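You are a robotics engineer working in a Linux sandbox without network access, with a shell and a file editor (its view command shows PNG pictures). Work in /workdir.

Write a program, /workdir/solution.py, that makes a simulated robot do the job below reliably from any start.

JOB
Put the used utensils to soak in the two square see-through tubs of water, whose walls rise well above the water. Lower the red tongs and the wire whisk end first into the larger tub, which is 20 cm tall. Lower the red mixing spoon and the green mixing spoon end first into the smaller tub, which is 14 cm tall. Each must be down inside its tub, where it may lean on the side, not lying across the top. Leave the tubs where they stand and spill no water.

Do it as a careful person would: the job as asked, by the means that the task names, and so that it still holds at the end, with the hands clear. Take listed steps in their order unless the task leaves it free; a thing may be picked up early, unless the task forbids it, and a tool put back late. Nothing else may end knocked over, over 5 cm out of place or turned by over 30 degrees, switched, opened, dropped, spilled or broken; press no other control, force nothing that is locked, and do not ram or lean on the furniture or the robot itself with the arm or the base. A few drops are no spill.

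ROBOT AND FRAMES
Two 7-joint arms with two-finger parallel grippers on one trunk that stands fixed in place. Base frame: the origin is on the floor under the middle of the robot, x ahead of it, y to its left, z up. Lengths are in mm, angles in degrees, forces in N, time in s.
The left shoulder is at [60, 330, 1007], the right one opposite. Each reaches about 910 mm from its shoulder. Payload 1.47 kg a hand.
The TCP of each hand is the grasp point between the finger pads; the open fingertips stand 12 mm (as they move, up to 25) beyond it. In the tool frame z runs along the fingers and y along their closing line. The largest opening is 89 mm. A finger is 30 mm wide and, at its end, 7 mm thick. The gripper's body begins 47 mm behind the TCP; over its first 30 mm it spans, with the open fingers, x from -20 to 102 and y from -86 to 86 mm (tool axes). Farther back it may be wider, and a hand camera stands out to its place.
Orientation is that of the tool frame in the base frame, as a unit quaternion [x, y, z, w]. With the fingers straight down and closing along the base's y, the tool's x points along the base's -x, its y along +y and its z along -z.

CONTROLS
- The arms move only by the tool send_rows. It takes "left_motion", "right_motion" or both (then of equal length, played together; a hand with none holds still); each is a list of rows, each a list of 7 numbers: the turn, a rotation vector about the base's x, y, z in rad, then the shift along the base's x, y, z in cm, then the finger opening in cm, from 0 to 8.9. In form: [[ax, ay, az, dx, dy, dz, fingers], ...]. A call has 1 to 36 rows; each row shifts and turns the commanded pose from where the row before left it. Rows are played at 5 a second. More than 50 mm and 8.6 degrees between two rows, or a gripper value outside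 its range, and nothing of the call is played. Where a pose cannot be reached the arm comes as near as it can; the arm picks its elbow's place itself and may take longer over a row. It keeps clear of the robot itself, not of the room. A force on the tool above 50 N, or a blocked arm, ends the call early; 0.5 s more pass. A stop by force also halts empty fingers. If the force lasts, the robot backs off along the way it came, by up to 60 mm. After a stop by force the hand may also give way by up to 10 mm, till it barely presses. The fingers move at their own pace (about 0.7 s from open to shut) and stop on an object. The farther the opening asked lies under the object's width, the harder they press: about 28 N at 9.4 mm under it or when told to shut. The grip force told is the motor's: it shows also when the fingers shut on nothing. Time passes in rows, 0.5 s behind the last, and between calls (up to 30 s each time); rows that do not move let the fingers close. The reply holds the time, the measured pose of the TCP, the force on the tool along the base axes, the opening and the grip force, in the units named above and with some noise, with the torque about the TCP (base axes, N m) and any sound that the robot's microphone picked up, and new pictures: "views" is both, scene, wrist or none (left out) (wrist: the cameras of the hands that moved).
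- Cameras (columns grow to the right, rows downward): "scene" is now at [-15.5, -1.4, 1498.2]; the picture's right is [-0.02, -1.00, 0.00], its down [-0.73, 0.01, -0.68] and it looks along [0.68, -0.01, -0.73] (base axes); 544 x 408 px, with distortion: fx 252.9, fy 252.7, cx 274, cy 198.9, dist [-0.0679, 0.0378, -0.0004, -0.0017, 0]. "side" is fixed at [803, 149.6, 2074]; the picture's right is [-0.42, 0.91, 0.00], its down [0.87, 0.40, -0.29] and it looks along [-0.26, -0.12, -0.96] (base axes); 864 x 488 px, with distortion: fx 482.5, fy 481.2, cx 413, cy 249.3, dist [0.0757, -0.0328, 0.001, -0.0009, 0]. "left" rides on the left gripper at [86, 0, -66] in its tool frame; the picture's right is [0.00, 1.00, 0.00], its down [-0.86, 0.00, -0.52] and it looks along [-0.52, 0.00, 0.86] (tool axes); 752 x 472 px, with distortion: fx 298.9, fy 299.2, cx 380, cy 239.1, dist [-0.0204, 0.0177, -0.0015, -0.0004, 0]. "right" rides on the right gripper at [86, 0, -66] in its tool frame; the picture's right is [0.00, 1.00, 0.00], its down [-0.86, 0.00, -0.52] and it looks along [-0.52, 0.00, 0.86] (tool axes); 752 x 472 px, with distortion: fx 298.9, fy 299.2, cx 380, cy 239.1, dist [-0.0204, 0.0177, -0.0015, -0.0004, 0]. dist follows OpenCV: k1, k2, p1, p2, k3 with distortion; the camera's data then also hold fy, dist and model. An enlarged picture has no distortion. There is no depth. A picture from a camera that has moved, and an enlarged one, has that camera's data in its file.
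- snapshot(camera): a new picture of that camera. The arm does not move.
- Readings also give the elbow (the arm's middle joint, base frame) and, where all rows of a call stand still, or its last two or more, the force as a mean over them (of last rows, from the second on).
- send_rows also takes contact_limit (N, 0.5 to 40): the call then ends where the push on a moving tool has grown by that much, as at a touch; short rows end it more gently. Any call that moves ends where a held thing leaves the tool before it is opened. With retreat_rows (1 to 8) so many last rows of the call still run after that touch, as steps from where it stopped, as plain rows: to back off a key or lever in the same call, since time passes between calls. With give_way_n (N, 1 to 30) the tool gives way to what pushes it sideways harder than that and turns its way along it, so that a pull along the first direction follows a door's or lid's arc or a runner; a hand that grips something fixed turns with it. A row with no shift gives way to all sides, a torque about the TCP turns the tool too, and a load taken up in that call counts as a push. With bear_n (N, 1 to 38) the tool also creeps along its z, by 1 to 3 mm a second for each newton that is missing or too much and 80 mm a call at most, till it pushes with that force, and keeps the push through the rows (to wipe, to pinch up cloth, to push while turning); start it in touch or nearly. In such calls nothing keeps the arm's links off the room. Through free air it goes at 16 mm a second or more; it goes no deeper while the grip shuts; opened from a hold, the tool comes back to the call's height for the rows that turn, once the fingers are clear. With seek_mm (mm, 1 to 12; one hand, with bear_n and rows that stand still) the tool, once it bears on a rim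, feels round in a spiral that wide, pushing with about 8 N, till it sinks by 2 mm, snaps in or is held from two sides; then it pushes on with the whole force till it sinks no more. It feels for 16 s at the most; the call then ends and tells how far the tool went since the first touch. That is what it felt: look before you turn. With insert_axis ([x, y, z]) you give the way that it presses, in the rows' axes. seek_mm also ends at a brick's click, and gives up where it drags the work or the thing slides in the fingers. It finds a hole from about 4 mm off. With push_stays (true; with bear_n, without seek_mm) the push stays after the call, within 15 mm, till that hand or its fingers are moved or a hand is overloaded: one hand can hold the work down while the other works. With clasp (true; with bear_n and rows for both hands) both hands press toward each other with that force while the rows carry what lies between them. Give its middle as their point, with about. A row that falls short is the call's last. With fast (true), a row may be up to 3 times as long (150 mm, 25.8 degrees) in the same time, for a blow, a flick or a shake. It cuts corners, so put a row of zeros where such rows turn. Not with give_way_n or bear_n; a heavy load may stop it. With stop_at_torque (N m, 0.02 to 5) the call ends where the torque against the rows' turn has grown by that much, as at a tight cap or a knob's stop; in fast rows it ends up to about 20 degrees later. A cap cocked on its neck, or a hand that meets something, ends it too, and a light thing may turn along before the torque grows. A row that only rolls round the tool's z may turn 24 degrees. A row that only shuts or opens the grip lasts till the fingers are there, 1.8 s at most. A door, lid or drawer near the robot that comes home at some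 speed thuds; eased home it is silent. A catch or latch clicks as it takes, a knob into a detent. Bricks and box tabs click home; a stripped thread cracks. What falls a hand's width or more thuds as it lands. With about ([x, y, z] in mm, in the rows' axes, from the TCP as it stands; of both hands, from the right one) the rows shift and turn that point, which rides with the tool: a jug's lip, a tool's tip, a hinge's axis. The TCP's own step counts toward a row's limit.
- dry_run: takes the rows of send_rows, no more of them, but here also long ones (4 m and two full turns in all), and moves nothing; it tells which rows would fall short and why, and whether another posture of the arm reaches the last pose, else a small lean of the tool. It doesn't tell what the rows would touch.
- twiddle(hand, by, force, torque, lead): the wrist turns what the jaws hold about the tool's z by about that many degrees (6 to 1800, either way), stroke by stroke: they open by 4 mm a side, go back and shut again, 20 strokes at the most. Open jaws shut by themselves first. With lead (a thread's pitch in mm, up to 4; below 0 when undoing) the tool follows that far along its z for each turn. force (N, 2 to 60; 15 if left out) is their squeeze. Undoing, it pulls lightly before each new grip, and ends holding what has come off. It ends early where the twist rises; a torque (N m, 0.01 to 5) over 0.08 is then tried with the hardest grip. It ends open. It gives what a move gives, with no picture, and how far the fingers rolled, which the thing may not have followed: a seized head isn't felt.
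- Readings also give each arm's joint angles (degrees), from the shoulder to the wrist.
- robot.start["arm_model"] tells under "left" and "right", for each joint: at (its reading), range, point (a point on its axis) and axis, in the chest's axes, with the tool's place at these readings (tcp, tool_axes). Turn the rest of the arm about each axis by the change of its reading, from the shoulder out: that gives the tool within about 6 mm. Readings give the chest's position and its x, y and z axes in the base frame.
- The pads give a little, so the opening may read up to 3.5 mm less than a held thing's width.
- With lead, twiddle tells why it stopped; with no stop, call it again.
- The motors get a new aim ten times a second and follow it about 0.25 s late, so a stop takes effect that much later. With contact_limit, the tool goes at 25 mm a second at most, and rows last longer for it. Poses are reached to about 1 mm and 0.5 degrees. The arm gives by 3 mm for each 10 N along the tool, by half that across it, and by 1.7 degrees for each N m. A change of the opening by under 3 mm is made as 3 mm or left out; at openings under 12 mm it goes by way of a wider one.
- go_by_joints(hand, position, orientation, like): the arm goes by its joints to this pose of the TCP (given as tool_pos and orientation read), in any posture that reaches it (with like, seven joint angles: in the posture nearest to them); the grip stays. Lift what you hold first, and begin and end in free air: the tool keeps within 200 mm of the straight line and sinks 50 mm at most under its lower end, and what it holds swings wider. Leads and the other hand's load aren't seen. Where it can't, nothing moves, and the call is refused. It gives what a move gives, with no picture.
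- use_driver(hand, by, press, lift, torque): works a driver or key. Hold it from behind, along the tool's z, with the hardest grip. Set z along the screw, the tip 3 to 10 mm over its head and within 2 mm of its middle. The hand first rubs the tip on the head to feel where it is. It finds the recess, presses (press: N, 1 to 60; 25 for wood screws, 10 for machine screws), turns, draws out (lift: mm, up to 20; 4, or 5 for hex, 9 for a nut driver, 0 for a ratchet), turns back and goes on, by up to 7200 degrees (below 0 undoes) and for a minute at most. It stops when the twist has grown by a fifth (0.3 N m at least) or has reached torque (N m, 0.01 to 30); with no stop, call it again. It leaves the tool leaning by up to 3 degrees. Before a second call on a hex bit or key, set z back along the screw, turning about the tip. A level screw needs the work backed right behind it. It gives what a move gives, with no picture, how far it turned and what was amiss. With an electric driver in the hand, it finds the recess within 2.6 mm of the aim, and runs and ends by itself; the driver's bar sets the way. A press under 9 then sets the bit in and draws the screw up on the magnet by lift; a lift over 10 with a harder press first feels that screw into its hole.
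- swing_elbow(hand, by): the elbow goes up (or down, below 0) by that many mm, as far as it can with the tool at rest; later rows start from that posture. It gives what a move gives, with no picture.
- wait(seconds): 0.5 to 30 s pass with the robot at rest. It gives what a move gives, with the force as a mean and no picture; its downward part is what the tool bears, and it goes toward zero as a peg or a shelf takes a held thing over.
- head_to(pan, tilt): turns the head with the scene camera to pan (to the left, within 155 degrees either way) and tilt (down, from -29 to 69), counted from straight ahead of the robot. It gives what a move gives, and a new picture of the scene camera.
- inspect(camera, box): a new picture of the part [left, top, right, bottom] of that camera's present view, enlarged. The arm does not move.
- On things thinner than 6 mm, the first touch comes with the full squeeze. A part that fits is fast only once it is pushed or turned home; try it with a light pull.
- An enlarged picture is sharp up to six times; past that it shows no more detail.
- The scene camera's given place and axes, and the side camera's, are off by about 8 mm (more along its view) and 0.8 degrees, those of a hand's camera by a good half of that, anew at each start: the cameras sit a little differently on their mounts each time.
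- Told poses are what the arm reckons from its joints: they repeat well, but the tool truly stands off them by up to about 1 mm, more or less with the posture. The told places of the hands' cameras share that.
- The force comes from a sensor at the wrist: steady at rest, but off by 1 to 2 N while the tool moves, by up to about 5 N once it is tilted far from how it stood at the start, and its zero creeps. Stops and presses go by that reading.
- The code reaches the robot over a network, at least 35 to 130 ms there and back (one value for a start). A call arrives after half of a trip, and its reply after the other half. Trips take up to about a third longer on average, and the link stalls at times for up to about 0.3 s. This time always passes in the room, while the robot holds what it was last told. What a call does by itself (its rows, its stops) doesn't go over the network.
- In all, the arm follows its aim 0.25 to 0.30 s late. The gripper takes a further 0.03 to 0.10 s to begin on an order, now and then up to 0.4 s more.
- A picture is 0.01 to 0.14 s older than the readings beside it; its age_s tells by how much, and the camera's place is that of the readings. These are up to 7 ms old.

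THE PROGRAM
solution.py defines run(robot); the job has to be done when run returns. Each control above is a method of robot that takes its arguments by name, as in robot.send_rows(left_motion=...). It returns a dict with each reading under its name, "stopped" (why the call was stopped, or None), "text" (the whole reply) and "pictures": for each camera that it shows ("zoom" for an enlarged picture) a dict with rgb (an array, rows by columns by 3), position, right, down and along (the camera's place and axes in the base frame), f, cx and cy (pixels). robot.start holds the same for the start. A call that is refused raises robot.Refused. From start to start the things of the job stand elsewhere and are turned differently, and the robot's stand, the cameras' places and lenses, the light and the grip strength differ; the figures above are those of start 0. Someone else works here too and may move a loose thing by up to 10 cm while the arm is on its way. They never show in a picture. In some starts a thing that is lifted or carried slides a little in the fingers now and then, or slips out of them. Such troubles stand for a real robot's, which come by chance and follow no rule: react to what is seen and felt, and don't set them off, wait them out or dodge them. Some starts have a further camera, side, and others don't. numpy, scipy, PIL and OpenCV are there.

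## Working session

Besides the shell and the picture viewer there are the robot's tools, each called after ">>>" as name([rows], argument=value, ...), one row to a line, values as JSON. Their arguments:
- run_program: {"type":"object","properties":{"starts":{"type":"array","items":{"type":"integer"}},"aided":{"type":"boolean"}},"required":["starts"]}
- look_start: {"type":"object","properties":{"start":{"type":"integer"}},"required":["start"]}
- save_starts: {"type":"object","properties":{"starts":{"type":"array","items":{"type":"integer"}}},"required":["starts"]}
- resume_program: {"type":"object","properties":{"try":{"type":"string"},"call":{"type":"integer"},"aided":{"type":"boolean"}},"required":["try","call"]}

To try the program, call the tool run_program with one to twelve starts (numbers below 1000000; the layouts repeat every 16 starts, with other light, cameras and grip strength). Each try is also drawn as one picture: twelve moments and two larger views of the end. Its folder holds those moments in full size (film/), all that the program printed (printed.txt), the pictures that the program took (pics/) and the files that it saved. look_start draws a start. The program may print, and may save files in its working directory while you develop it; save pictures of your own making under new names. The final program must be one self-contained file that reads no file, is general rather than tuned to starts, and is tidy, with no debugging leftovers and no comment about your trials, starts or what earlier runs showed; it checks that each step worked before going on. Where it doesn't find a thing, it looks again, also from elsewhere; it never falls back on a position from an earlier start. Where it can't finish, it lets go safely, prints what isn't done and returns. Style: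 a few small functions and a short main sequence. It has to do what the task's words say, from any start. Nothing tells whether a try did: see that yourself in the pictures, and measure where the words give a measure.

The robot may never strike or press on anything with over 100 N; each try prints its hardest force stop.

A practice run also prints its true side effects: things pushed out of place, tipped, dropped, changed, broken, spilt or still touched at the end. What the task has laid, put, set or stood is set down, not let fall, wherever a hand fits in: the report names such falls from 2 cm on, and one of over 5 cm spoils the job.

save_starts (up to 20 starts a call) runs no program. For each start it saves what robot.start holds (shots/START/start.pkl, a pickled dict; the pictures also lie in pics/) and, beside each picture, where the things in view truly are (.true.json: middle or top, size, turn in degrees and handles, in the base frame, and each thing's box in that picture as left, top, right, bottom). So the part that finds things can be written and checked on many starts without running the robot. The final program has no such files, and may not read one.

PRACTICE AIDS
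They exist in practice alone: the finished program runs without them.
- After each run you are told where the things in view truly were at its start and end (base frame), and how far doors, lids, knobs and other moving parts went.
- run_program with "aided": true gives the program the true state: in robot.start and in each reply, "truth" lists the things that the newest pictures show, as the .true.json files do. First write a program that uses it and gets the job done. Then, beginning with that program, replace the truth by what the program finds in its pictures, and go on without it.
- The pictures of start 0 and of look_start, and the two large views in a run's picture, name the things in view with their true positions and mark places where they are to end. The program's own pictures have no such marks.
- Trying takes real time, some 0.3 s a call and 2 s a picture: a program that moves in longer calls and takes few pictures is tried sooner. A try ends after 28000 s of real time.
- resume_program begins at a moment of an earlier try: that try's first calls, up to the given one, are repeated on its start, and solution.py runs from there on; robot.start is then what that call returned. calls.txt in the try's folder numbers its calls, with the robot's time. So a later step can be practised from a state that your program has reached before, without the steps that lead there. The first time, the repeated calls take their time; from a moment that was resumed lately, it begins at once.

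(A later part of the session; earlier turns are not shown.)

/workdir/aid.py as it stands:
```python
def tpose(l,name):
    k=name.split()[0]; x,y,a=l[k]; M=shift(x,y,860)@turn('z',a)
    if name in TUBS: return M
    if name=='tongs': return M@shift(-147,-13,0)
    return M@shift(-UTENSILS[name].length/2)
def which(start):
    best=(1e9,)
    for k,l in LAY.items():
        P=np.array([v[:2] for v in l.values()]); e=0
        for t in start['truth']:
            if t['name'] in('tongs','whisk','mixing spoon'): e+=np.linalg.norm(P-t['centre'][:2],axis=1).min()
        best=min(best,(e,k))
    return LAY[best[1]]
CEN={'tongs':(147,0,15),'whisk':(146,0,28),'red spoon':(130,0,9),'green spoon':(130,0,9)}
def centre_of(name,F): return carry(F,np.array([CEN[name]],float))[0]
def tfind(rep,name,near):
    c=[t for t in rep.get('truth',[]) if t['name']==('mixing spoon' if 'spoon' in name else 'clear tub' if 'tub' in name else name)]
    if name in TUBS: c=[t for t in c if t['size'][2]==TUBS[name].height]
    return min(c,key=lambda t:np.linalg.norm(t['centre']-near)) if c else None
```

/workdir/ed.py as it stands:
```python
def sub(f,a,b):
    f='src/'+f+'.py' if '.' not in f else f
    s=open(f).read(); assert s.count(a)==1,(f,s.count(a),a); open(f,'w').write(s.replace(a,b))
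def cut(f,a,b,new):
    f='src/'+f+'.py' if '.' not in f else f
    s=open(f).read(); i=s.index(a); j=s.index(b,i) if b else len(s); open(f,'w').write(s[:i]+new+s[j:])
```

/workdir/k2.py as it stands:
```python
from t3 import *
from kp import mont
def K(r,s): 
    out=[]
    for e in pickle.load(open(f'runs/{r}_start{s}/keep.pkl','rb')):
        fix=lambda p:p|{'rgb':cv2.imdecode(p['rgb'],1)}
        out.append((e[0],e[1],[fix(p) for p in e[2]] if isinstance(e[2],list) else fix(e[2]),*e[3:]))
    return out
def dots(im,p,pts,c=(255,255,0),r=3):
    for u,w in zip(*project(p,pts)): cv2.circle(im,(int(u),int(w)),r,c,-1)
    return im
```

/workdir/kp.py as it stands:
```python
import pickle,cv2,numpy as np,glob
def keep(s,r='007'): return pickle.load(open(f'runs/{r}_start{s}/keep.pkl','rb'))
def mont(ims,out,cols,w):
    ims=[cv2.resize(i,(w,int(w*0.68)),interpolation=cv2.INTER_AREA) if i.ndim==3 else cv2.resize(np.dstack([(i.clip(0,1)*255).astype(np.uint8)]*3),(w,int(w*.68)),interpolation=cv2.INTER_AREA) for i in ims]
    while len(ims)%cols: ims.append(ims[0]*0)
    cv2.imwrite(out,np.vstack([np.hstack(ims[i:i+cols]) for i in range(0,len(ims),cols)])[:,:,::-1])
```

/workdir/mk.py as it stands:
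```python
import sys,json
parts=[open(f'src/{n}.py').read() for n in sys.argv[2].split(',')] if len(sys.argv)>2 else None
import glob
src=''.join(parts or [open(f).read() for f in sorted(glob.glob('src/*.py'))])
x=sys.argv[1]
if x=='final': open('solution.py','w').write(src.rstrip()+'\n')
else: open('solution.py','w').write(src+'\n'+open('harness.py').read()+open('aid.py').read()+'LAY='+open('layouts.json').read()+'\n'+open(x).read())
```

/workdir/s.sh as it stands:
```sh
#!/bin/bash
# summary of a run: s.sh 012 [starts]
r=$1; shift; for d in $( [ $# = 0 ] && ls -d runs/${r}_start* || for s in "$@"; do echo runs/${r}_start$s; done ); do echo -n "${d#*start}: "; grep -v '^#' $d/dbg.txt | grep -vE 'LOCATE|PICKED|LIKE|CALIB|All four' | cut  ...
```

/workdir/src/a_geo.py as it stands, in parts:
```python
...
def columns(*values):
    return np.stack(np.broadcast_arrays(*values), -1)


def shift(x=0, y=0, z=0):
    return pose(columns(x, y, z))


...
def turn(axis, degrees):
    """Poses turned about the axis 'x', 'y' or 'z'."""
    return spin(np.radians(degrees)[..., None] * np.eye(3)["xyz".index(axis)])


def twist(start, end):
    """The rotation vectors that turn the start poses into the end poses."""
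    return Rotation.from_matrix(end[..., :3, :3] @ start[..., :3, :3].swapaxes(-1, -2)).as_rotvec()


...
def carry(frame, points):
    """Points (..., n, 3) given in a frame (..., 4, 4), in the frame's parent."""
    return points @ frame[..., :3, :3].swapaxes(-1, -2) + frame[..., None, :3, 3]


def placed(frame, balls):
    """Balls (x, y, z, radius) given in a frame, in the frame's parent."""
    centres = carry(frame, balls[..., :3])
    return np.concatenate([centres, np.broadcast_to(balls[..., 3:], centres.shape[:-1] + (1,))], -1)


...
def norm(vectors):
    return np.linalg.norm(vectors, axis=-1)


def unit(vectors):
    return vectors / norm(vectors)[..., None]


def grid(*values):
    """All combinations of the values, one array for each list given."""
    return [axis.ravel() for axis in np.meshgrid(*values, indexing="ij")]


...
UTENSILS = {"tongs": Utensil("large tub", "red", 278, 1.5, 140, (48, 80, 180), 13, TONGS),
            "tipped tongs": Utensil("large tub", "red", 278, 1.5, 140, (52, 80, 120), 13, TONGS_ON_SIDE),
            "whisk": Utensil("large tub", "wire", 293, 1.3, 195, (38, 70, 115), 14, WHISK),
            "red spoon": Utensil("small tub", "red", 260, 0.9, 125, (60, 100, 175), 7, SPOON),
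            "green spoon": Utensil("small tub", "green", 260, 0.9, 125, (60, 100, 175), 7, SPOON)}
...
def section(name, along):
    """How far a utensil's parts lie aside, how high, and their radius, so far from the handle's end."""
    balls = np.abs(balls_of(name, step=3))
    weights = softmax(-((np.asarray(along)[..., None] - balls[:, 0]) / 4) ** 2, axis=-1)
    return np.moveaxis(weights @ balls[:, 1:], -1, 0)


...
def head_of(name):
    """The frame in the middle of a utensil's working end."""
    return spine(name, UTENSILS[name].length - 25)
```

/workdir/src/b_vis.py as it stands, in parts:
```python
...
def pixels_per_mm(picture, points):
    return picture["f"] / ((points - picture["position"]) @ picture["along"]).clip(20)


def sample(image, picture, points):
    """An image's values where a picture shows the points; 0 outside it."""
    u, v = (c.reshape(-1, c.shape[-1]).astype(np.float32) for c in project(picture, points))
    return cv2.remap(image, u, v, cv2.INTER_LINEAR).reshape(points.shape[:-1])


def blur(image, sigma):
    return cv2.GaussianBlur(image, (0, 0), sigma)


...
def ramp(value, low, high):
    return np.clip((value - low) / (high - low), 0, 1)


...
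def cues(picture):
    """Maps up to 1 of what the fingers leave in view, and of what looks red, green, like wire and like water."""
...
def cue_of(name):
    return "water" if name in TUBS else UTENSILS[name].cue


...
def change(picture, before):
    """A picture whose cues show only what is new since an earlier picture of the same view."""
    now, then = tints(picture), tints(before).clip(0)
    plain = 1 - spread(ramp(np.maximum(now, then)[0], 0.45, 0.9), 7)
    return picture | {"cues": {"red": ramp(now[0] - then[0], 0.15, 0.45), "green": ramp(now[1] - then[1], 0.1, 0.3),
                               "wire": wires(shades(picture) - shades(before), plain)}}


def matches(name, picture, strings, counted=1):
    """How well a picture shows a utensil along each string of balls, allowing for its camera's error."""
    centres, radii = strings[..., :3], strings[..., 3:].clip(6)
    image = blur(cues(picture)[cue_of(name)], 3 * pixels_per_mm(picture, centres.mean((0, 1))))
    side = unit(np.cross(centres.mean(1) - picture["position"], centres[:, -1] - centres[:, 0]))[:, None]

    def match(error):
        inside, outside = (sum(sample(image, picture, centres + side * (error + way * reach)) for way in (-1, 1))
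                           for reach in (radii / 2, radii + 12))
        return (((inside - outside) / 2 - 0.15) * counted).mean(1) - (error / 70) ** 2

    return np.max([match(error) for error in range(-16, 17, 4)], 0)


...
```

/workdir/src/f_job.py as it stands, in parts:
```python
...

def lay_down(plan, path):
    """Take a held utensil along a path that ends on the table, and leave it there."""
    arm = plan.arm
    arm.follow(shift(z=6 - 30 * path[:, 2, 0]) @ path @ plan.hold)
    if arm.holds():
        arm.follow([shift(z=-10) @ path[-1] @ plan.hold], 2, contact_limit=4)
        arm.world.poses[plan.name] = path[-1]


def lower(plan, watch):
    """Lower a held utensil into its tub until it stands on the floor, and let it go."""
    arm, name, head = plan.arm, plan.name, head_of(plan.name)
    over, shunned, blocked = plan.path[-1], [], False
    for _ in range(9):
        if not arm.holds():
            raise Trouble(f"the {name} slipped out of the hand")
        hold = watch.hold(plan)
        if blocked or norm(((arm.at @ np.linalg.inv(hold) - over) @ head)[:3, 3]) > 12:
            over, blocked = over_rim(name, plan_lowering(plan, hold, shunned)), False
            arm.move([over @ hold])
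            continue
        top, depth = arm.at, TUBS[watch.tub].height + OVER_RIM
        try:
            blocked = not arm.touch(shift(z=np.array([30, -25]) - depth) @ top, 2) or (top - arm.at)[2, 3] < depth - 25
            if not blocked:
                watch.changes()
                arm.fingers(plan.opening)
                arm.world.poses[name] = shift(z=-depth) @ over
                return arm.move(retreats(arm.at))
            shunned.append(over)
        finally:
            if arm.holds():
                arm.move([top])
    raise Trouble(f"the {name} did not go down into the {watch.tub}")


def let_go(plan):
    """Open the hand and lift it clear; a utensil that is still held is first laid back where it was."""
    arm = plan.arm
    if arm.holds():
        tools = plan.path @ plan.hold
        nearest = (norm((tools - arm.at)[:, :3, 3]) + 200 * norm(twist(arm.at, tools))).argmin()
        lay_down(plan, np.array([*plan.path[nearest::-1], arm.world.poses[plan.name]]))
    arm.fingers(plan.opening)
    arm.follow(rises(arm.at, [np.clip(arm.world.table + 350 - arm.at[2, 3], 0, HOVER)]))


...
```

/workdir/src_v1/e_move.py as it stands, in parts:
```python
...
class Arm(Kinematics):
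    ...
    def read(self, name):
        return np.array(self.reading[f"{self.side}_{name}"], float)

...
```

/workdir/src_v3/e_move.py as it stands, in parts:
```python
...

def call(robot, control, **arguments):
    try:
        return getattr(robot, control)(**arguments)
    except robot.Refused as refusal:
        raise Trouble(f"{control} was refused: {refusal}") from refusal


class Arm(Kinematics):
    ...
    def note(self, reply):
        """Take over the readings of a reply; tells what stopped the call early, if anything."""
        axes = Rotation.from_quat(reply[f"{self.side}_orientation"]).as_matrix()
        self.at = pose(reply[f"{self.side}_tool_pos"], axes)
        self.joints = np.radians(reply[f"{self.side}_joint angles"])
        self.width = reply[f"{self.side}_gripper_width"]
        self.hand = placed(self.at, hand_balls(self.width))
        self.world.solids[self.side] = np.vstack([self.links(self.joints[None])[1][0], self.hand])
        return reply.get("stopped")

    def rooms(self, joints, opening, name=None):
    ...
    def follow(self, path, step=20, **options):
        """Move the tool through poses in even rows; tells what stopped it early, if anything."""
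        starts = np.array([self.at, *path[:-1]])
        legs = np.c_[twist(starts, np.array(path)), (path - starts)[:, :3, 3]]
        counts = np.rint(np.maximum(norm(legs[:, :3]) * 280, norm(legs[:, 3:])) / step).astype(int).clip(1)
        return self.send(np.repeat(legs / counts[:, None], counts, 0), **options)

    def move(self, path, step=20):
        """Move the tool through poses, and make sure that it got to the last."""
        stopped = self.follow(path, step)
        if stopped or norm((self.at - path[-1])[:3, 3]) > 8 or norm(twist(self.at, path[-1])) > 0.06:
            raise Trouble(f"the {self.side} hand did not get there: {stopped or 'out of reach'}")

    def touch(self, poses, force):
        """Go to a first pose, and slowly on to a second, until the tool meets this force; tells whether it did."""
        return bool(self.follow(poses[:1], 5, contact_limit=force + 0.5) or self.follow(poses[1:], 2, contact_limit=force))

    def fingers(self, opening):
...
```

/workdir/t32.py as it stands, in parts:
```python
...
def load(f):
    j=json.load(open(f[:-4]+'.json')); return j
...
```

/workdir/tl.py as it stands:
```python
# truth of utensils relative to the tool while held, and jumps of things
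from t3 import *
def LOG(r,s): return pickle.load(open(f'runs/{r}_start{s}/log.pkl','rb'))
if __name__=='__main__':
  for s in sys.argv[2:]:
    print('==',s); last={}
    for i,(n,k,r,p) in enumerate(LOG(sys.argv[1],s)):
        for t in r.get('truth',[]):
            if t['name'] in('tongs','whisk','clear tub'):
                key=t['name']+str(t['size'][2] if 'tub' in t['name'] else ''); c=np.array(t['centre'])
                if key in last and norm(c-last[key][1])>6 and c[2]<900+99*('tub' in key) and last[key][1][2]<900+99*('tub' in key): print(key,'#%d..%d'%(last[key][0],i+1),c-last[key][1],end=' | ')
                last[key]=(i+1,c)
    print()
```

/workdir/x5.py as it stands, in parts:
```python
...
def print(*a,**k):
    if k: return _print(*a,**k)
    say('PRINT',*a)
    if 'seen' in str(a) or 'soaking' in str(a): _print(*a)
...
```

View /workdir/my/a.png

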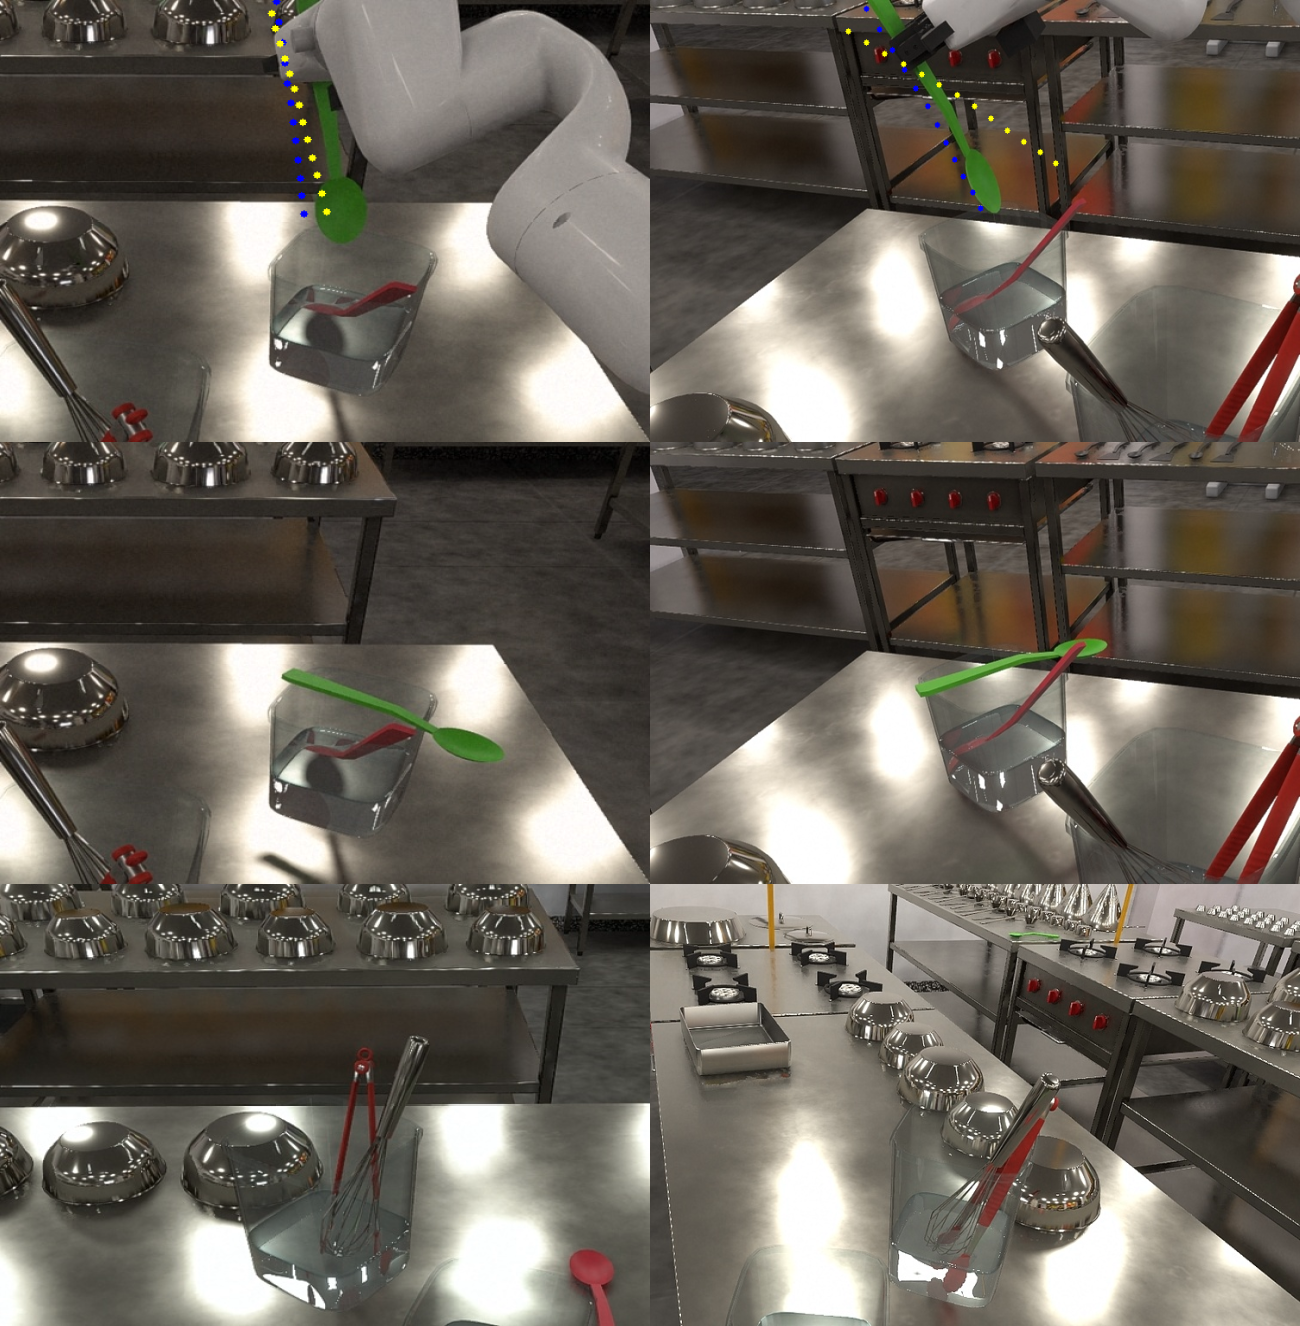

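```bash
cd /workdir && python3 - <<'E'
from tl import *
L=LOG('019',115)
for i in (221,222): print(len(L[i][1]['right_motion']),L[i][2]['text'][:420],'\n')
import os
for d in sorted(glob.glob('runs/01[1-49]_*')):
    if not os.path.exists(d+'/log.pkl'): continue
    L=pickle.load(open(d+'/log.pkl','rb'))
    for i,(n,k,r,p) in enumerate(L):
        if 'held thing left' in str(r.get('stopped')):
            h='left' if 'left_motion' in k else 'right'; P=np.array(r[h+'_tool_pos']); z=Rotation.from_quat(r[h+'_orientation']).as_matrix()
            print(d[5:],h[0],'z %.0f'%(P[2]-860),end=' | ')
E
```

```text
36 time: 459.7
left_tool_pos: [448.5, 478.2, 1301.2]
left_orientation: [0.582, -0.447, 0.561, 0.384]
left_force: [2.5, -0.3, 3.7]
left_wrist_torque: [0.49, 0.26, -0.32]
left_gripper_width: 54.5
left_finger_force: 0.1
left_joint angles: [-54.8, 6.0, -1.3, 89.9, 80.0, 127.1, -104.0]
left_elbow: [106.9, 398.0, 1293.2]
right_tool_pos: [873.4, -140.7, 1242.9]
right_orientation: [0.847, 0.079, 0.524, 0.047]
right_force: [-0.3 

29 time: 460.8
left_tool_pos: [448.5, 478.2, 1301.3]
left_orientation: [0.582, -0.447, 0.561, 0.384]
left_force: [2.4, -0.4, 3.5]
left_wrist_torque: [0.46, 0.26, -0.3]
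left_gripper_width: 54.5
left_finger_force: 0.0
left_joint angles: [-54.8, 6.0, -1.4, 89.9, 80.0, 127.1, -104.0]
left_elbow: [106.9, 398.0, 1293.2]
right_tool_pos: [873.3, -141.6, 1240.9]
right_orientation: [0.849, 0.083, 0.521, 0.04]
right_force: [-0.3,  

011_start80 l z 233 | 011_start81 l z 481 | 011_start81 r z 149 | 012_start82 l z 430 | 012_start82 r z 71 | 012_start82 r z 315 | 012_start82 r z 369 | 013_start88 l z 78 | 013_start88 r z 107 | 013_start88 r z 55 | 013_start88 r z 82 | 013_start89 l z 236 | 013_start97 r z 454 | 014_start101 l z 130 | 014_start101 l z 348 | 014_start103 l z 144 | 014_start104 l z 251 | 014_start104 r z 109 | 014_start98 l z 174 | 019_start111 r z 384 | 
```

```bash
cd /workdir && python3 - <<'E'
from tl import *
L=LOG('019',115)
for i in (221,222): r=L[i][2]; print(r['text'].split('head pan')[-1][:600],[k for k in r if not k.startswith(('left','right'))],r['stopped'],'\n')
import collections
c=collections.Counter()
for d in sorted(glob.glob('runs/01[3-9]_*')):
    for n,k,r,p in pickle.load(open(d+'/log.pkl','rb')):
        for a in r:
            if not a.startswith(('left_','right_')): c[a]+=1
print(c)
E
ls runs | cut -c1-3 | uniq -c | tr '\n' ' '; grep -l "held thing" runs/*/dbg.txt | wc -l; ls runs/*/dbg.txt | wc -l
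```

```text
, tilt: [0.1, 40.0] ['stopped', 'text', 'time', 'chest position', 'chest axes', 'head pan, tilt', 'truth'] None 

, tilt: [0.1, 40.0] ['stopped', 'text', 'time', 'chest position', 'chest axes', 'head pan, tilt', 'truth'] None 

Counter({'stopped': 9141, 'text': 9141, 'truth': 9141, 'time': 6219, 'chest position': 6219, 'chest axes': 6219, 'head pan, tilt': 6219, "left joints allow a turn about the tool's z of": 1784, 'taken': 1456, "right joints allow a turn about the tool's z of": 1030, '2.08 times; it has an f, cx and cy of its own': 62, 'stopped in row 10 (left hand)': 55, '2.25 times; it has an f, cx and cy of its own': 46, '2.15 times; it has an f, cx and cy of its own': 43, 'stopped in row 10 (right hand)': 43, '2.43 times; it has an f, cx and cy of its own': 41, '2.31 times; it has an f, cx and cy of its own': 40, '2.16 times; it has an f, cx and cy of its own': 35, '2.02 times; it has an f, cx and cy of its own': 34, '2.09 times; it has an f, cx and cy of its own': 32, '2.45 times; it has an f, cx and cy of its own': 30, '2.06 times; it has an f, cx and cy of its own': 30, '2.10 times; it has an f, cx and cy of its own': 30, '2.66 times; it has an f, cx and cy of its own': 29, '2.69 times; it has an f, cx and cy of its own': 29, '2.49 times; it has an f, cx and cy of its own': 28, '2.50 times; it has an f, cx and cy of its own': 28, '2.35 times; it has an f, cx and cy of its own': 28, '2.61 times; it has an f, cx and cy of its own': 26, 'stopped in row 9 (right hand)': 25, '2.34 times; it has an f, cx and cy of its own': 24, '2.11 times; it has an f, cx and cy of its own': 23, 'stopped in row 11 (left hand)': 23, '2.80 times; it has an f, cx and cy of its own': 23, '2.39 times; it has an f, cx and cy of its own': 23, '2.14 times; it has an f, cx and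 cy of its own': 22, '2.76 times; it has an f, cx and cy of its own': 21, '2.23 times; it has an f, cx and cy of its own': 21, 'stopped in row 6 (left hand)': 20, '1.74 times; it has an f, cx and cy of its own': 20, '2.36 times; it has an f, cx and cy of its own': 20, '2.40 times; it has an f, cx and cy of its own': 20, '2.27 times; it has an f, cx and cy of its own': 20, '2.37 times; it has an f, cx and cy of its own': 19, 'stopped in row 9 (left hand)': 18, '2.81 times; it has an f, cx and cy of its own': 18, '2.17 times; it has an f, cx and cy of its own': 18, '2.05 times; it has an f, cx and cy of its own': 18, '2.60 times; it has an f, cx and cy of its own': 18, 'stopped in row 18 (left hand)': 17, '2.38 times; it has an f, cx and cy of its own': 17, '2.41 times; it has an f, cx and cy of its own': 17, '2.72 times; it has an f, cx and cy of its own': 17, '1.87 times; it has an f, cx and cy of its own': 17, '3.12 times; it has an f, cx and cy of its own': 16, '2.26 times; it has an f, cx and cy of its own': 16, '2.33 times; it has an f, cx and cy of its own': 16, '2.04 times; it has an f, cx and cy of its own': 16, 'stopped in row 21 (left hand)': 15, '2.03 times; it has an f, cx and cy of its own': 15, 'stopped in row 17 (right hand)': 14, '2.84 times; it has an f, cx and cy of its own': 14, '2.47 times; it has an f, cx and cy of its own': 14, '3.13 times; it has an f, cx and cy of its own': 14, '2.18 times; it has an f, cx and cy of its own': 14, '2.82 times; it has an f, cx and cy of its own': 13, 'stopped in row 16 (right hand)': 13, '2.54 times; it has an f, cx and cy of its own': 13, '2.79 times; it has an f, cx and cy of its own': 13, '2.83 times; it has an f, cx and cy of its own': 13, 'stopped in row 19 (left hand)': 12, 'stopped in row 18 (right hand)': 12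, '2.07 times; it has an f, cx and cy of its own': 12, '2.59 times; it has an f, cx and cy of its own': 12, '2.51 times; it has an f, cx and cy of its own': 12, '2.19 times; it has an f, cx and cy of its own': 12, 'stopped in row 15 (left hand)': 11, '2.44 times; it has an f, cx and cy of its own': 11, 'stopped in row 17 (left hand)': 11, '2.32 times; it has an f, cx and cy of its own': 11, 'stopped in row 16 (left hand)': 10, 'stopped in row 14 (left hand)': 10, '2.64 times; it has an f, cx and cy of its own': 10, '3.51 times; it has an f, cx and cy of its own': 10, '2.93 times; it has an f, cx and cy of its own': 10, '1.82 times; it has an f, cx and cy of its own': 9, '2.63 times; it has an f, cx and cy of its own': 9, '2.87 times; it has an f, cx and cy of its own': 9, '2.55 times; it has an f, cx and cy of its own': 9, '2.74 times; it has an f, cx and cy of its own': 9, '2.22 times; it has an f, cx and cy of its own': 9, '1.85 times; it has an f, cx and cy of its own': 9, 'stopped in row 5 (left hand)': 8, '3.31 times; it has an f, cx and cy of its own': 8, '2.28 times; it has an f, cx and cy of its own': 8, '1.83 times; it has an f, cx and cy of its own': 8, '1.88 times; it has an f, cx and cy of its own': 8, 'stopped in row 20 (right hand)': 7, 'stopped in row 24 (left hand)': 7, 'stopped in row 20 (left hand)': 7, 'stopped in row 12 (left hand)': 6, 'stopped in row 19 (right hand)': 6, '2.01 times; it has an f, cx and cy of its own': 6, '1.72 times; it has an f, cx and cy of its own': 6, '2.70 times; it has an f, cx and cy of its own': 6, '2.78 times; it has an f, cx and cy of its own': 6, '2.56 times; it has an f, cx and cy of its own': 6, 'stopped in row 23 (left hand)': 5, '2.24 times; it has an f, cx and cy of its own': 5, '2.98 times; it has an f, cx and cy of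 its own': 5, '2.65 times; it has an f, cx and cy of its own': 5, '2.90 times; it has an f, cx and cy of its own': 5, '2.91 times; it has an f, cx and cy of its own': 5, 'stopped in row 11 (right hand)': 4, '1.76 times; it has an f, cx and cy of its own': 4, 'stopped in row 6 (right hand)': 4, '2.73 times; it has an f, cx and cy of its own': 4, '2.99 times; it has an f, cx and cy of its own': 4, '2.67 times; it has an f, cx and cy of its own': 4, 'heard': 4, '1.91 times; it has an f, cx and cy of its own': 4, 'stopped in row 22 (left hand)': 4, '2.42 times; it has an f, cx and cy of its own': 4, '2.13 times; it has an f, cx and cy of its own': 4, '2.20 times; it has an f, cx and cy of its own': 4, '2.30 times; it has an f, cx and cy of its own': 4, 'stopped in row 22 (right hand)': 3, 'stopped in row 13 (left hand)': 3, 'stopped in row 25 (left hand)': 3, 'stopped in row 24 (right hand)': 3, 'stopped in row 7 (left hand)': 3, 'right hand out of reach, approached as far as the arm can': 3, '1.75 times; it has an f, cx and cy of its own': 2, 'stopped in row 12 (right hand)': 2, 'stopped in row 8 (right hand)': 2, 'stopped in row 35 (left hand)': 2, 'stopped in row 27 (right hand)': 2, 'stopped in row 15 (right hand)': 2, 'stopped in row 26 (left hand)': 2, 'stopped in row 36 (left hand)': 2, '3.14 times; it has an f, cx and cy of its own': 2, 'stopped in row 4 (right hand)': 1, 'stopped in row 5 (right hand)': 1, 'stopped in row 23 (right hand)': 1, 'stopped in row 13 (right hand)': 1, 'stopped in row 28 (right hand)': 1, 'stopped in row 3 (right hand)': 1, '2.89 times; it has an f, cx and cy of its own': 1, 'stopped in row 3 (left hand)': 1, 'stopped in row 34 (left hand)': 1, '1.86 times; it has an f, cx and cy of its own': 1, 'stopped in row 4 (left hand)': 1, 'stopped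 in row 8 (left hand)': 1, 'stopped in row 21 (right hand)': 1})
      1 002       1 003       8 004       8 005       1 006       8 007       2 008      12 009       8 010       2 011       4 012      12 013      12 014       1 015       1 016       1 017       1 018      12 019 17
77
```

```bash
cd /workdir && cat > t38.py <<'E'
from k2 import *
def matches2(name,picture,strings,counted,R):
    centres, radii = strings[..., :3], strings[..., 3:].clip(6)
    image = blur(cues(picture)[cue_of(name)], 3 * pixels_per_mm(picture, centres.mean((0, 1))))
    side = unit(np.cross(centres.mean(1) - picture["position"], centres[:, -1] - centres[:, 0]))[:, None]
    def match(error):
        inside, outside = (sum(sample(image, picture, centres + side * (error + way * reach)) for way in (-1, 1)) for reach in (radii / 2, radii + 12))
        return (((inside - outside) / 2 - 0.15) * counted).mean(1)
    return np.array([match(e) for e in R],np.float32)
R=np.arange(-36,37,4); out=[]
for d in sorted(glob.glob('runs/01[349]_*')):
    r,s=d[5:].split('_start')
    try: ks=K(r,s)
    except Exception: continue
    for e in ks:
        if e[0]!='hold' or e[1] not in CEN: continue
        _,name,P,at_,hold,h,tub,T=e
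        swing, slide = grid(np.arange(-100, 101, 2), np.arange(-80, 51, 5))
        holds = shift(-slide) @ hold @ shift(z=18) @ turn("y", swing) @ shift(z=-18)
        along = np.arange(0, UTENSILS[name].length, 6); F=at_@np.linalg.inv(holds)
        strings = placed(F, columns(along, 0, *section(name, along)[1:]))
        bf = ramp(along + slide[:, None] - hold[0, 3], 20, 40)
        S=np.array([matches2(name,change(P[i],P[i+2]),strings,bf,R) for i in(0,1)])
        C=carry(F,np.array([CEN[name]],float))[:,0]; t=tfind({'truth':[t for t in T or [] if 'centre' in t]},name,C[len(C)//2])
        out.append((d[5:],name,S,None if t is None else norm(C-t['centre']).astype(np.float32)))
pickle.dump(out,open('my/holds.pkl','wb')); print(len(out))
E
time python3 t38.py
cat > t39.py <<'E'
from t3 import *
out=pickle.load(open('my/holds.pkl','rb')); R=np.arange(-36,37,4)
swing, slide = grid(np.arange(-100, 101, 2), np.arange(-80, 51, 5)); z=np.flatnonzero((swing==0)&(slide==0))[0]
E=np.array([[R[S[v][:,z].argmax()] for v in(0,1)] for d,n,S,D in out if S.max((1,2)).min()>.2 and (D is None or D[z]<12)]); print('err sd',E.std(0),np.percentile(np.abs(E),[90,98],axis=0))
for lim,sc in(((16,16),(70,70)),((36,16),(90,70)),((36,36),(90,90)),((36,36),(70,70)),((36,36),(120,70))):
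    bad=[];ds=[];lo=0
    for d,n,S,D in out:
        s=np.array([(S[v]-(R[:,None]/sc[v])**2)[np.abs(R)<=lim[v]].max(0) for v in(0,1)])
        b=(s.mean(0)-(swing/400)**2-(slide/250)**2).argmax(); lo+=s[:,b].max()<.2
        sl=slide[b]-np.clip(slide[b],-15,15); b2=np.flatnonzero((swing==swing[b])&(slide==sl))[0]
        if D is not None and D.min()<30:
            ds.append(D[b2])
            if D[b2]>18: bad.append(f'{d[:3]}/{d[9:]} {n[:2]} {swing[b]},{sl} {D[b2]:.0f}')
    print(lim,sc,len(ds),'mean %.1f'%np.mean(ds),'low',lo,bad)
E
python3 t39.py
```

```text
199
err sd [10.  6.] [[16.  8.]
 [24. 12.]]
(16, 16) (70, 70) 199 mean 5.1 low 0 ['013/94 wh 0,-40 27', '014/100 gr 6,15 21', '019/115 gr 38,15 47']
(36, 16) (90, 70) 199 mean 4.8 low 0 ['013/94 wh 0,-40 27', '014/100 gr 6,15 21']
(36, 36) (90, 90) 199 mean 4.8 low 0 ['013/94 wh 0,-40 27', '014/100 gr 6,15 21']
(36, 36) (70, 70) 199 mean 4.9 low 0 ['013/94 wh 0,-40 27', '014/100 gr 6,15 21']
(36, 36) (120, 70) 199 mean 4.7 low 0 ['013/94 wh 0,-40 27', '014/100 gr 6,15 21']
real	2m42.040s
user	2m47.632s
sys	0m5.332s
```

```bash
cd /workdir && python3 - <<'E'
from ed import *
sub('b_vis','(error / 70) ** 2','(error / 90) ** 2')
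sub('b_vis','range(-16, 17, 4)','range(-32, 33, 4)')
sub('e_move','''        return reply.get("stopped")
''','''        return reply.get("stopped") or (OUT_OF_REACH if OUT_OF_REACH in reply.get("text", "") else None)
''')
sub('e_move','''def call(robot''','''OUT_OF_REACH = "out of reach"


def call(robot''')
sub('e_move',"{stopped or 'out of reach'}","{stopped or OUT_OF_REACH}")
sub('e_move','''        return bool(self.follow(poses[:1], 5, contact_limit=force + 0.5) or self.follow(poses[1:], 2, contact_limit=force))
''','''        stopped = self.follow(poses[:1], 5, contact_limit=force + 0.5) or self.follow(poses[1:], 2, contact_limit=force)
        return stopped not in (None, OUT_OF_REACH)
''')
cut('f_job','def lay_down','def lower','''def lay_down(plan, path):
    """Take a held utensil along a path that ends on the table, and leave it there."""
    arm, heads = plan.arm, path @ head_of(plan.name)
    lifts = 12 - 30 * path[:, 2, 0] - (heads - heads[-1])[:, 2, 3]
    tools = shift(z=lifts.clip(0)) @ path @ plan.hold
    for skipped in (0, 2, 4):
        ahead = min(nearest(arm, tools) + skipped, len(tools) - 1)
        if not arm.holds() or not arm.follow(tools[ahead:]):
            break
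    if arm.holds():
        arm.follow([shift(z=-10) @ path[-1] @ plan.hold], 2, contact_limit=4)
        arm.world.poses[plan.name] = path[-1]


''')
sub('f_job','''        tools = plan.path @ plan.hold
        nearest = (norm((tools - arm.at)[:, :3, 3]) + 200 * norm(twist(arm.at, tools))).argmin()
        lay_down(plan, np.array([*plan.path[nearest::-1], arm.world.poses[plan.name]]))
''','''        lay_down(plan, np.array([*plan.path[::-1], arm.world.poses[plan.name]]))
''')
sub('f_job','nearest(arm, tools)','arm.nearest(tools)')
sub('e_move','''    def touch(''','''    def nearest(self, path):
        """The index of the pose in a path that the tool is nearest to."""
        return (norm((path - self.at)[:, :3, 3]) + 200 * norm(twist(self.at, path))).argmin()

    def touch(''')
sub('f_job','''    for _ in range(9):
        if not arm.holds():''','''    for _ in range(10):
        if not arm.holds():''')
sub('f_job','''            blocked = not arm.touch(shift(z=np.array([30, -25]) - depth) @ top, 2) or (top - arm.at)[2, 3] < depth - 25
''','''            touched = arm.touch(shift(z=np.array([30, -25]) - depth) @ top, 2)
            blocked = not touched or (top - arm.at)[2, 3] < depth - 14 - 5 * len(shunned)
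''')
E
grep -n "def lay_down" -A60 src/f_job.py | sed -n 1,62p
```

```text
188:def lay_down(plan, path):
189-    """Take a held utensil along a path that ends on the table, and leave it there."""
190-    arm, heads = plan.arm, path @ head_of(plan.name)
191-    lifts = 12 - 30 * path[:, 2, 0] - (heads - heads[-1])[:, 2, 3]
192-    tools = shift(z=lifts.clip(0)) @ path @ plan.hold
193-    for skipped in (0, 2, 4):
194-        ahead = min(arm.nearest(tools) + skipped, len(tools) - 1)
195-        if not arm.holds() or not arm.follow(tools[ahead:]):
196-            break
197-    if arm.holds():
198-        arm.follow([shift(z=-10) @ path[-1] @ plan.hold], 2, contact_limit=4)
199-        arm.world.poses[plan.name] = path[-1]
200-
201-
202-def lower(plan, watch):
203-    """Lower a held utensil into its tub until it stands on the floor, and let it go."""
204-    arm, name, head = plan.arm, plan.name, head_of(plan.name)
205-    over, shunned, blocked = plan.path[-1], [], False
206-    for _ in range(10):
207-        if not arm.holds():
208-            raise Trouble(f"the {name} slipped out of the hand")
209-        hold = watch.hold(plan)
210-        if blocked or norm(((arm.at @ np.linalg.inv(hold) - over) @ head)[:3, 3]) > 12:
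211-            over, blocked = over_rim(name, plan_lowering(plan, hold, shunned)), False
212-            arm.move([over @ hold])
213-            continue
214-        top, depth = arm.at, TUBS[watch.tub].height + OVER_RIM
215-        try:
216-            touched = arm.touch(shift(z=np.array([30, -25]) - depth) @ top, 2)
217-            blocked = not touched or (top - arm.at)[2, 3] < depth - 14 - 5 * len(shunned)
218-            if not blocked:
219-                watch.changes()
220-                arm.fingers(plan.opening)
221-                arm.world.poses[name] = shift(z=-depth) @ over
222-                return arm.move(retreats(arm.at))
223-            shunned.append(over)
224-        finally:
225-            if arm.holds():
226-                arm.move([top])
227-    raise Trouble(f"the {name} did not go down into the {watch.tub}")
228-
229-
230-def let_go(plan):
231-    """Open the hand and lift it clear; a utensil that is still held is first laid back where it was."""
232-    arm = plan.arm
233-    if arm.holds():
234-        lay_down(plan, np.array([*plan.path[::-1], arm.world.poses[plan.name]]))
235-    arm.fingers(plan.opening)
236-    arm.follow(rises(arm.at, [np.clip(arm.world.table + 350 - arm.at[2, 3], 0, HOVER)]))
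237-
238-
239-def carry_out(plan, watch):
240-    """Do as planned with a utensil, and end with the hand empty and clear; tells whether all went well."""
241-    try:
242-        rise = come_down(plan)
243-        plan = plan._replace(path=shift(z=rise) @ plan.path)
244-        if plan.act == "nudge":
245-            plan.arm.follow(shift(z=1) @ plan.path @ plan.hold, 5, contact_limit=8)
246-        elif plan.act == "slide":
247-            pinch(plan, rise)
248-            lay_down(plan, plan.path)
```

```bash
cd /workdir && python3 - <<'E'
from ed import *
cut('f_job','    for skipped in (0, 2, 4):','    if arm.holds():\n        arm.follow([shift(z=-10)','''    while len(tools) and arm.follow(tools) == OUT_OF_REACH:
        tools = tools[arm.nearest(tools) + 2:]
''')
sub('f_job','''        lay_down(plan, np.array([*plan.path[::-1], arm.world.poses[plan.name]]))
''','''        back = plan.path[arm.nearest(plan.path @ plan.hold)::-1]
        lay_down(plan, np.array([*back, arm.world.poses[plan.name]]))
''')
sub('s.sh',"s/HOLD [a-z]+","s/PLAN tipped tongs (.)[a-z]* ([a-z]+) ([0-9.]+).*/| TIPPED\\/\\1 \\2 \\3/; s/PLAN (..)[a-z]* (.)[a-z]* nudge ([0-9.]+).*/| \\1\\/\\2 NUDGE \\3/; s/HOLD [a-z ]+")
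E
grep -c "out of reach" runs/019_start115/dbg.txt; python3 - <<'E'
import pickle,glob
for d in sorted(glob.glob('/workdir/runs/01[3-9]_*')):
    for i,(n,k,r,p) in enumerate(pickle.load(open(d+'/log.pkl','rb'))):
        if 'out of reach' in r['text']: print(d[-12:],i+1,n,[l for l in r['text'].split('\n') if 'out of reach' in l][0][:200])
E
grep -B3 -A14 "missed the whisk" runs/019_start118/dbg.txt | grep -v "go_by\|inspect" | cut -c1-140; grep -B8 "missed the tongs" runs/019_start116/dbg.txt | grep -v "go_by\|inspect" | cut -c1-140; python3 tl.py 019 116 118
```

```text
0
019_start109 205 send_rows right hand out of reach, approached as far as the arm can: row 6 (row 6: the arm is stretched; short by 17.0 mm and 0.0 degrees)
019_start115 222 send_rows right hand out of reach, approached as far as the arm can: row 2 (row 2: the arm is stretched; short by 18.0 mm and 0.0 degrees)
019_start115 223 send_rows right hand out of reach, approached as far as the arm can: row 1 (row 1: the arm is stretched; short by 9.0 mm and 4.0 degrees)
#92 send_rows left t=200.6 p=[796.3, 326.9, 894.0] F=[-0.2, -0.1, 0.2] T=[-0.01, -0.04, -0.01] w=47.5/0.0 q=[11, 51, -8, 59, -20, 59, 105]
#93 snapshot {'camera': 'left'}
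#94 send_rows left t=202.7 p=[796.4, 326.9, 894.2] F=[-0.4, 0.1, -0.1] T=[-0.02, -0.09, -0.03] w=0.0/22.7 q=[11, 51, -8, 59, -20, 59, 105]
    PRINT the fingers missed the whisk
#95 send_rows left t=204.3 p=[796.4, 326.9, 894.2] F=[-0.5, -0.2, -0.1] T=[0.02, -0.09, -0.02] w=46.7/0.0 q=[11, 51, -8, 59, -20, 59, 105]
#96 send_rows left t=206.1 p=[767.1, 328.3, 1009.1] F=[-0.5, -0.2, -0.5] T=[0.04, -0.11, -0.02] w=46.7/0.1 q=[12, 40, -9, 59, -19, 69, 101]
#101 snapshot {'camera': 'left'}
    LOCATE whisk 1 score 0.82 shown 1.00 err 52 -83 -5
#103 snapshot {'camera': 'left'}
    LOCATE whisk 1 score 0.91 shown 1.00 err 55 -78 -5
#105 snapshot {'camera': 'left'}
#54 send_rows left t=114.8 p=[644.3, 253.6, 954.2] F=[-0.1, 0.0, 0.0] T=[0.0, -0.01, 0.01] w=82.8/0.0 q=[8, 24, 0, 88, 0, 69, 20]
#55 send_rows left t=116.8 p=[644.5, 252.4, 918.7] F=[0.2, -0.3, 0.1] T=[0.04, 0.02, 0.01] w=82.8/0.0 q=[8, 25, 0, 91, 0, 64, 21]
#56 send_rows left t=122.5 p=[644.3, 252.7, 873.9] F=[0.3, 0.0, 0.6] T=[-0.01, 0.04, 0.03] w=82.8/0.3 q=[8, 28, 0, 95, 0, 57, 21] STOP stopp
#57 send_rows left t=123.2 p=[645.0, 253.0, 885.3] F=[-0.4, -0.4, -0.3] T=[0.05, -0.06, 0.01] w=82.8/0.0 q=[8, 27, 0, 94, 0, 59, 20]
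#58 snapshot {'camera': 'left'}
#59 send_rows left t=125.2 p=[645.1, 253.3, 885.4] F=[1.1, -0.2, -0.1] T=[-0.01, 0.08, 0.02] w=4.0/25.5 q=[8, 27, 0, 94, 0, 59, 20]
    PRINT the fingers missed the tongs
== 116
tongs #53..54 [ 5. 43.  0.] | tongs #54..55 [1. 8. 0.] | tongs #58..59 [-14. -32.   0.] | tongs #59..60 [-2.  8.  0.] | tongs #84..85 [  6. -15.   0.] | tongs #85..86 [ 54. -13.   5.] | tongs #87..88 [ 8. 15.  0.] | tongs #113..114 [ -6. -14.   0.] | 
== 118
tongs #56..57 [12. -2.  0.] | whisk #88..89 [ 33. -44.   0.] | whisk #89..90 [ 25. -35.   0.] | whisk #117..118 [-80.  34.   0.] | 
```

```bash
cd /workdir && python3 mk.py final && wc solution.py && awk 'length>120{print FILENAME": "FNR": "length": "$0}' src/*.py; python3 -m pyflakes solution.py 2>&1 | head; python3 - <<'E'
import ast,re
s=open('/workdir/solution.py').read(); t=ast.parse(s)
names=[n.name for n in ast.walk(t) if isinstance(n,(ast.FunctionDef,ast.ClassDef))]+[x.id for n in t.body if isinstance(n,ast.Assign) for y in n.targets for x in ast.walk(y) if isinstance(x,ast.Name)]+[a.asname or a.name for n in t.body if isinstance(n,(ast.Import,ast.ImportFrom)) for a in n.names]
print([n for n in names if len(re.findall(r'\b'+n+r'\b',s))<2])
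print(sorted(((n.end_lineno-n.lineno+1,n.name) for n in ast.walk(t) if isinstance(n,ast.FunctionDef)),reverse=True)[:10])
E
grep -n "^# ---" solution.py; grep -n -B3 "^# ---" solution.py | head -40 | cut -c1-60
```

```text
 1255  7650 61305 solution.py
src/b_vis.py: 74: 121:         picture["cues"] = {"seen": seen, "red": red * seen, "green": green * seen, "wire": wires(shades(picture), plain),
src/d_plan.py: 233: 127:     ends = start @ shift(utensil.balance, rate * GYRATION ** 2) @ turn("z", np.degrees(rate * lever)) @ shift(-utensil.balance)
src/f_job.py: 125: 124:         """The hold as it is now, after any swing or slide in the fingers; slides within the cameras' errors don't count."""
python3.13: No module named pyflakes
[]
[(28, 'plan_nudge'), (26, 'lower'), (25, 'calibrate'), (23, 'plan_slide'), (22, 'plan_soak'), (21, 'get_bearings'), (21, 'carry_out'), (20, 'soak'), (17, 'route'), (17, 'raisings')]
25:# ---------------------------------------------------------------- geometry
109:# ---------------------------------------------------------------- the things
164:# ---------------------------------------------------------------- seeing
428:# ---------------------------------------------------------------- the robot's shape and the room
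568:# ---------------------------------------------------------------- planning
843:# ---------------------------------------------------------------- moving
960:# ---------------------------------------------------------------- finding things
1108:# ---------------------------------------------------------------- handling a utensil
1220:# ---------------------------------------------------------------- the job
22-    """A step did not work."""
23-
24-
25:# -------------------------------------------------------
--
106-    return norm(over.clip(0)) + over.max(-1).clip(None, 
107-
108-
109:# ------------------------------------------------------
--
161-    return spine(name, UTENSILS[name].length - 25)
162-
163-
164:# ------------------------------------------------------
--
425-             for grey in (shades(picture), shades(before
426-    return edges[0] @ edges[1] / (norm(edges[0]) * norm(
427-
428:# ------------------------------------------------------
--
565-        return np.minimum(self.room(balls, but).min(-1),
566-
567-
568:# ------------------------------------------------------
--
840-    raise Trouble("there is no way to take the " + " or 
841-
842-
843:# ------------------------------------------------------
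--
957-        return remounted(picture, self.camera_error) | {
958-
959-
960:# ------------------------------------------------------
--
1105-        return True
1106-
1107-
1108:# -----------------------------------------------------
--
```

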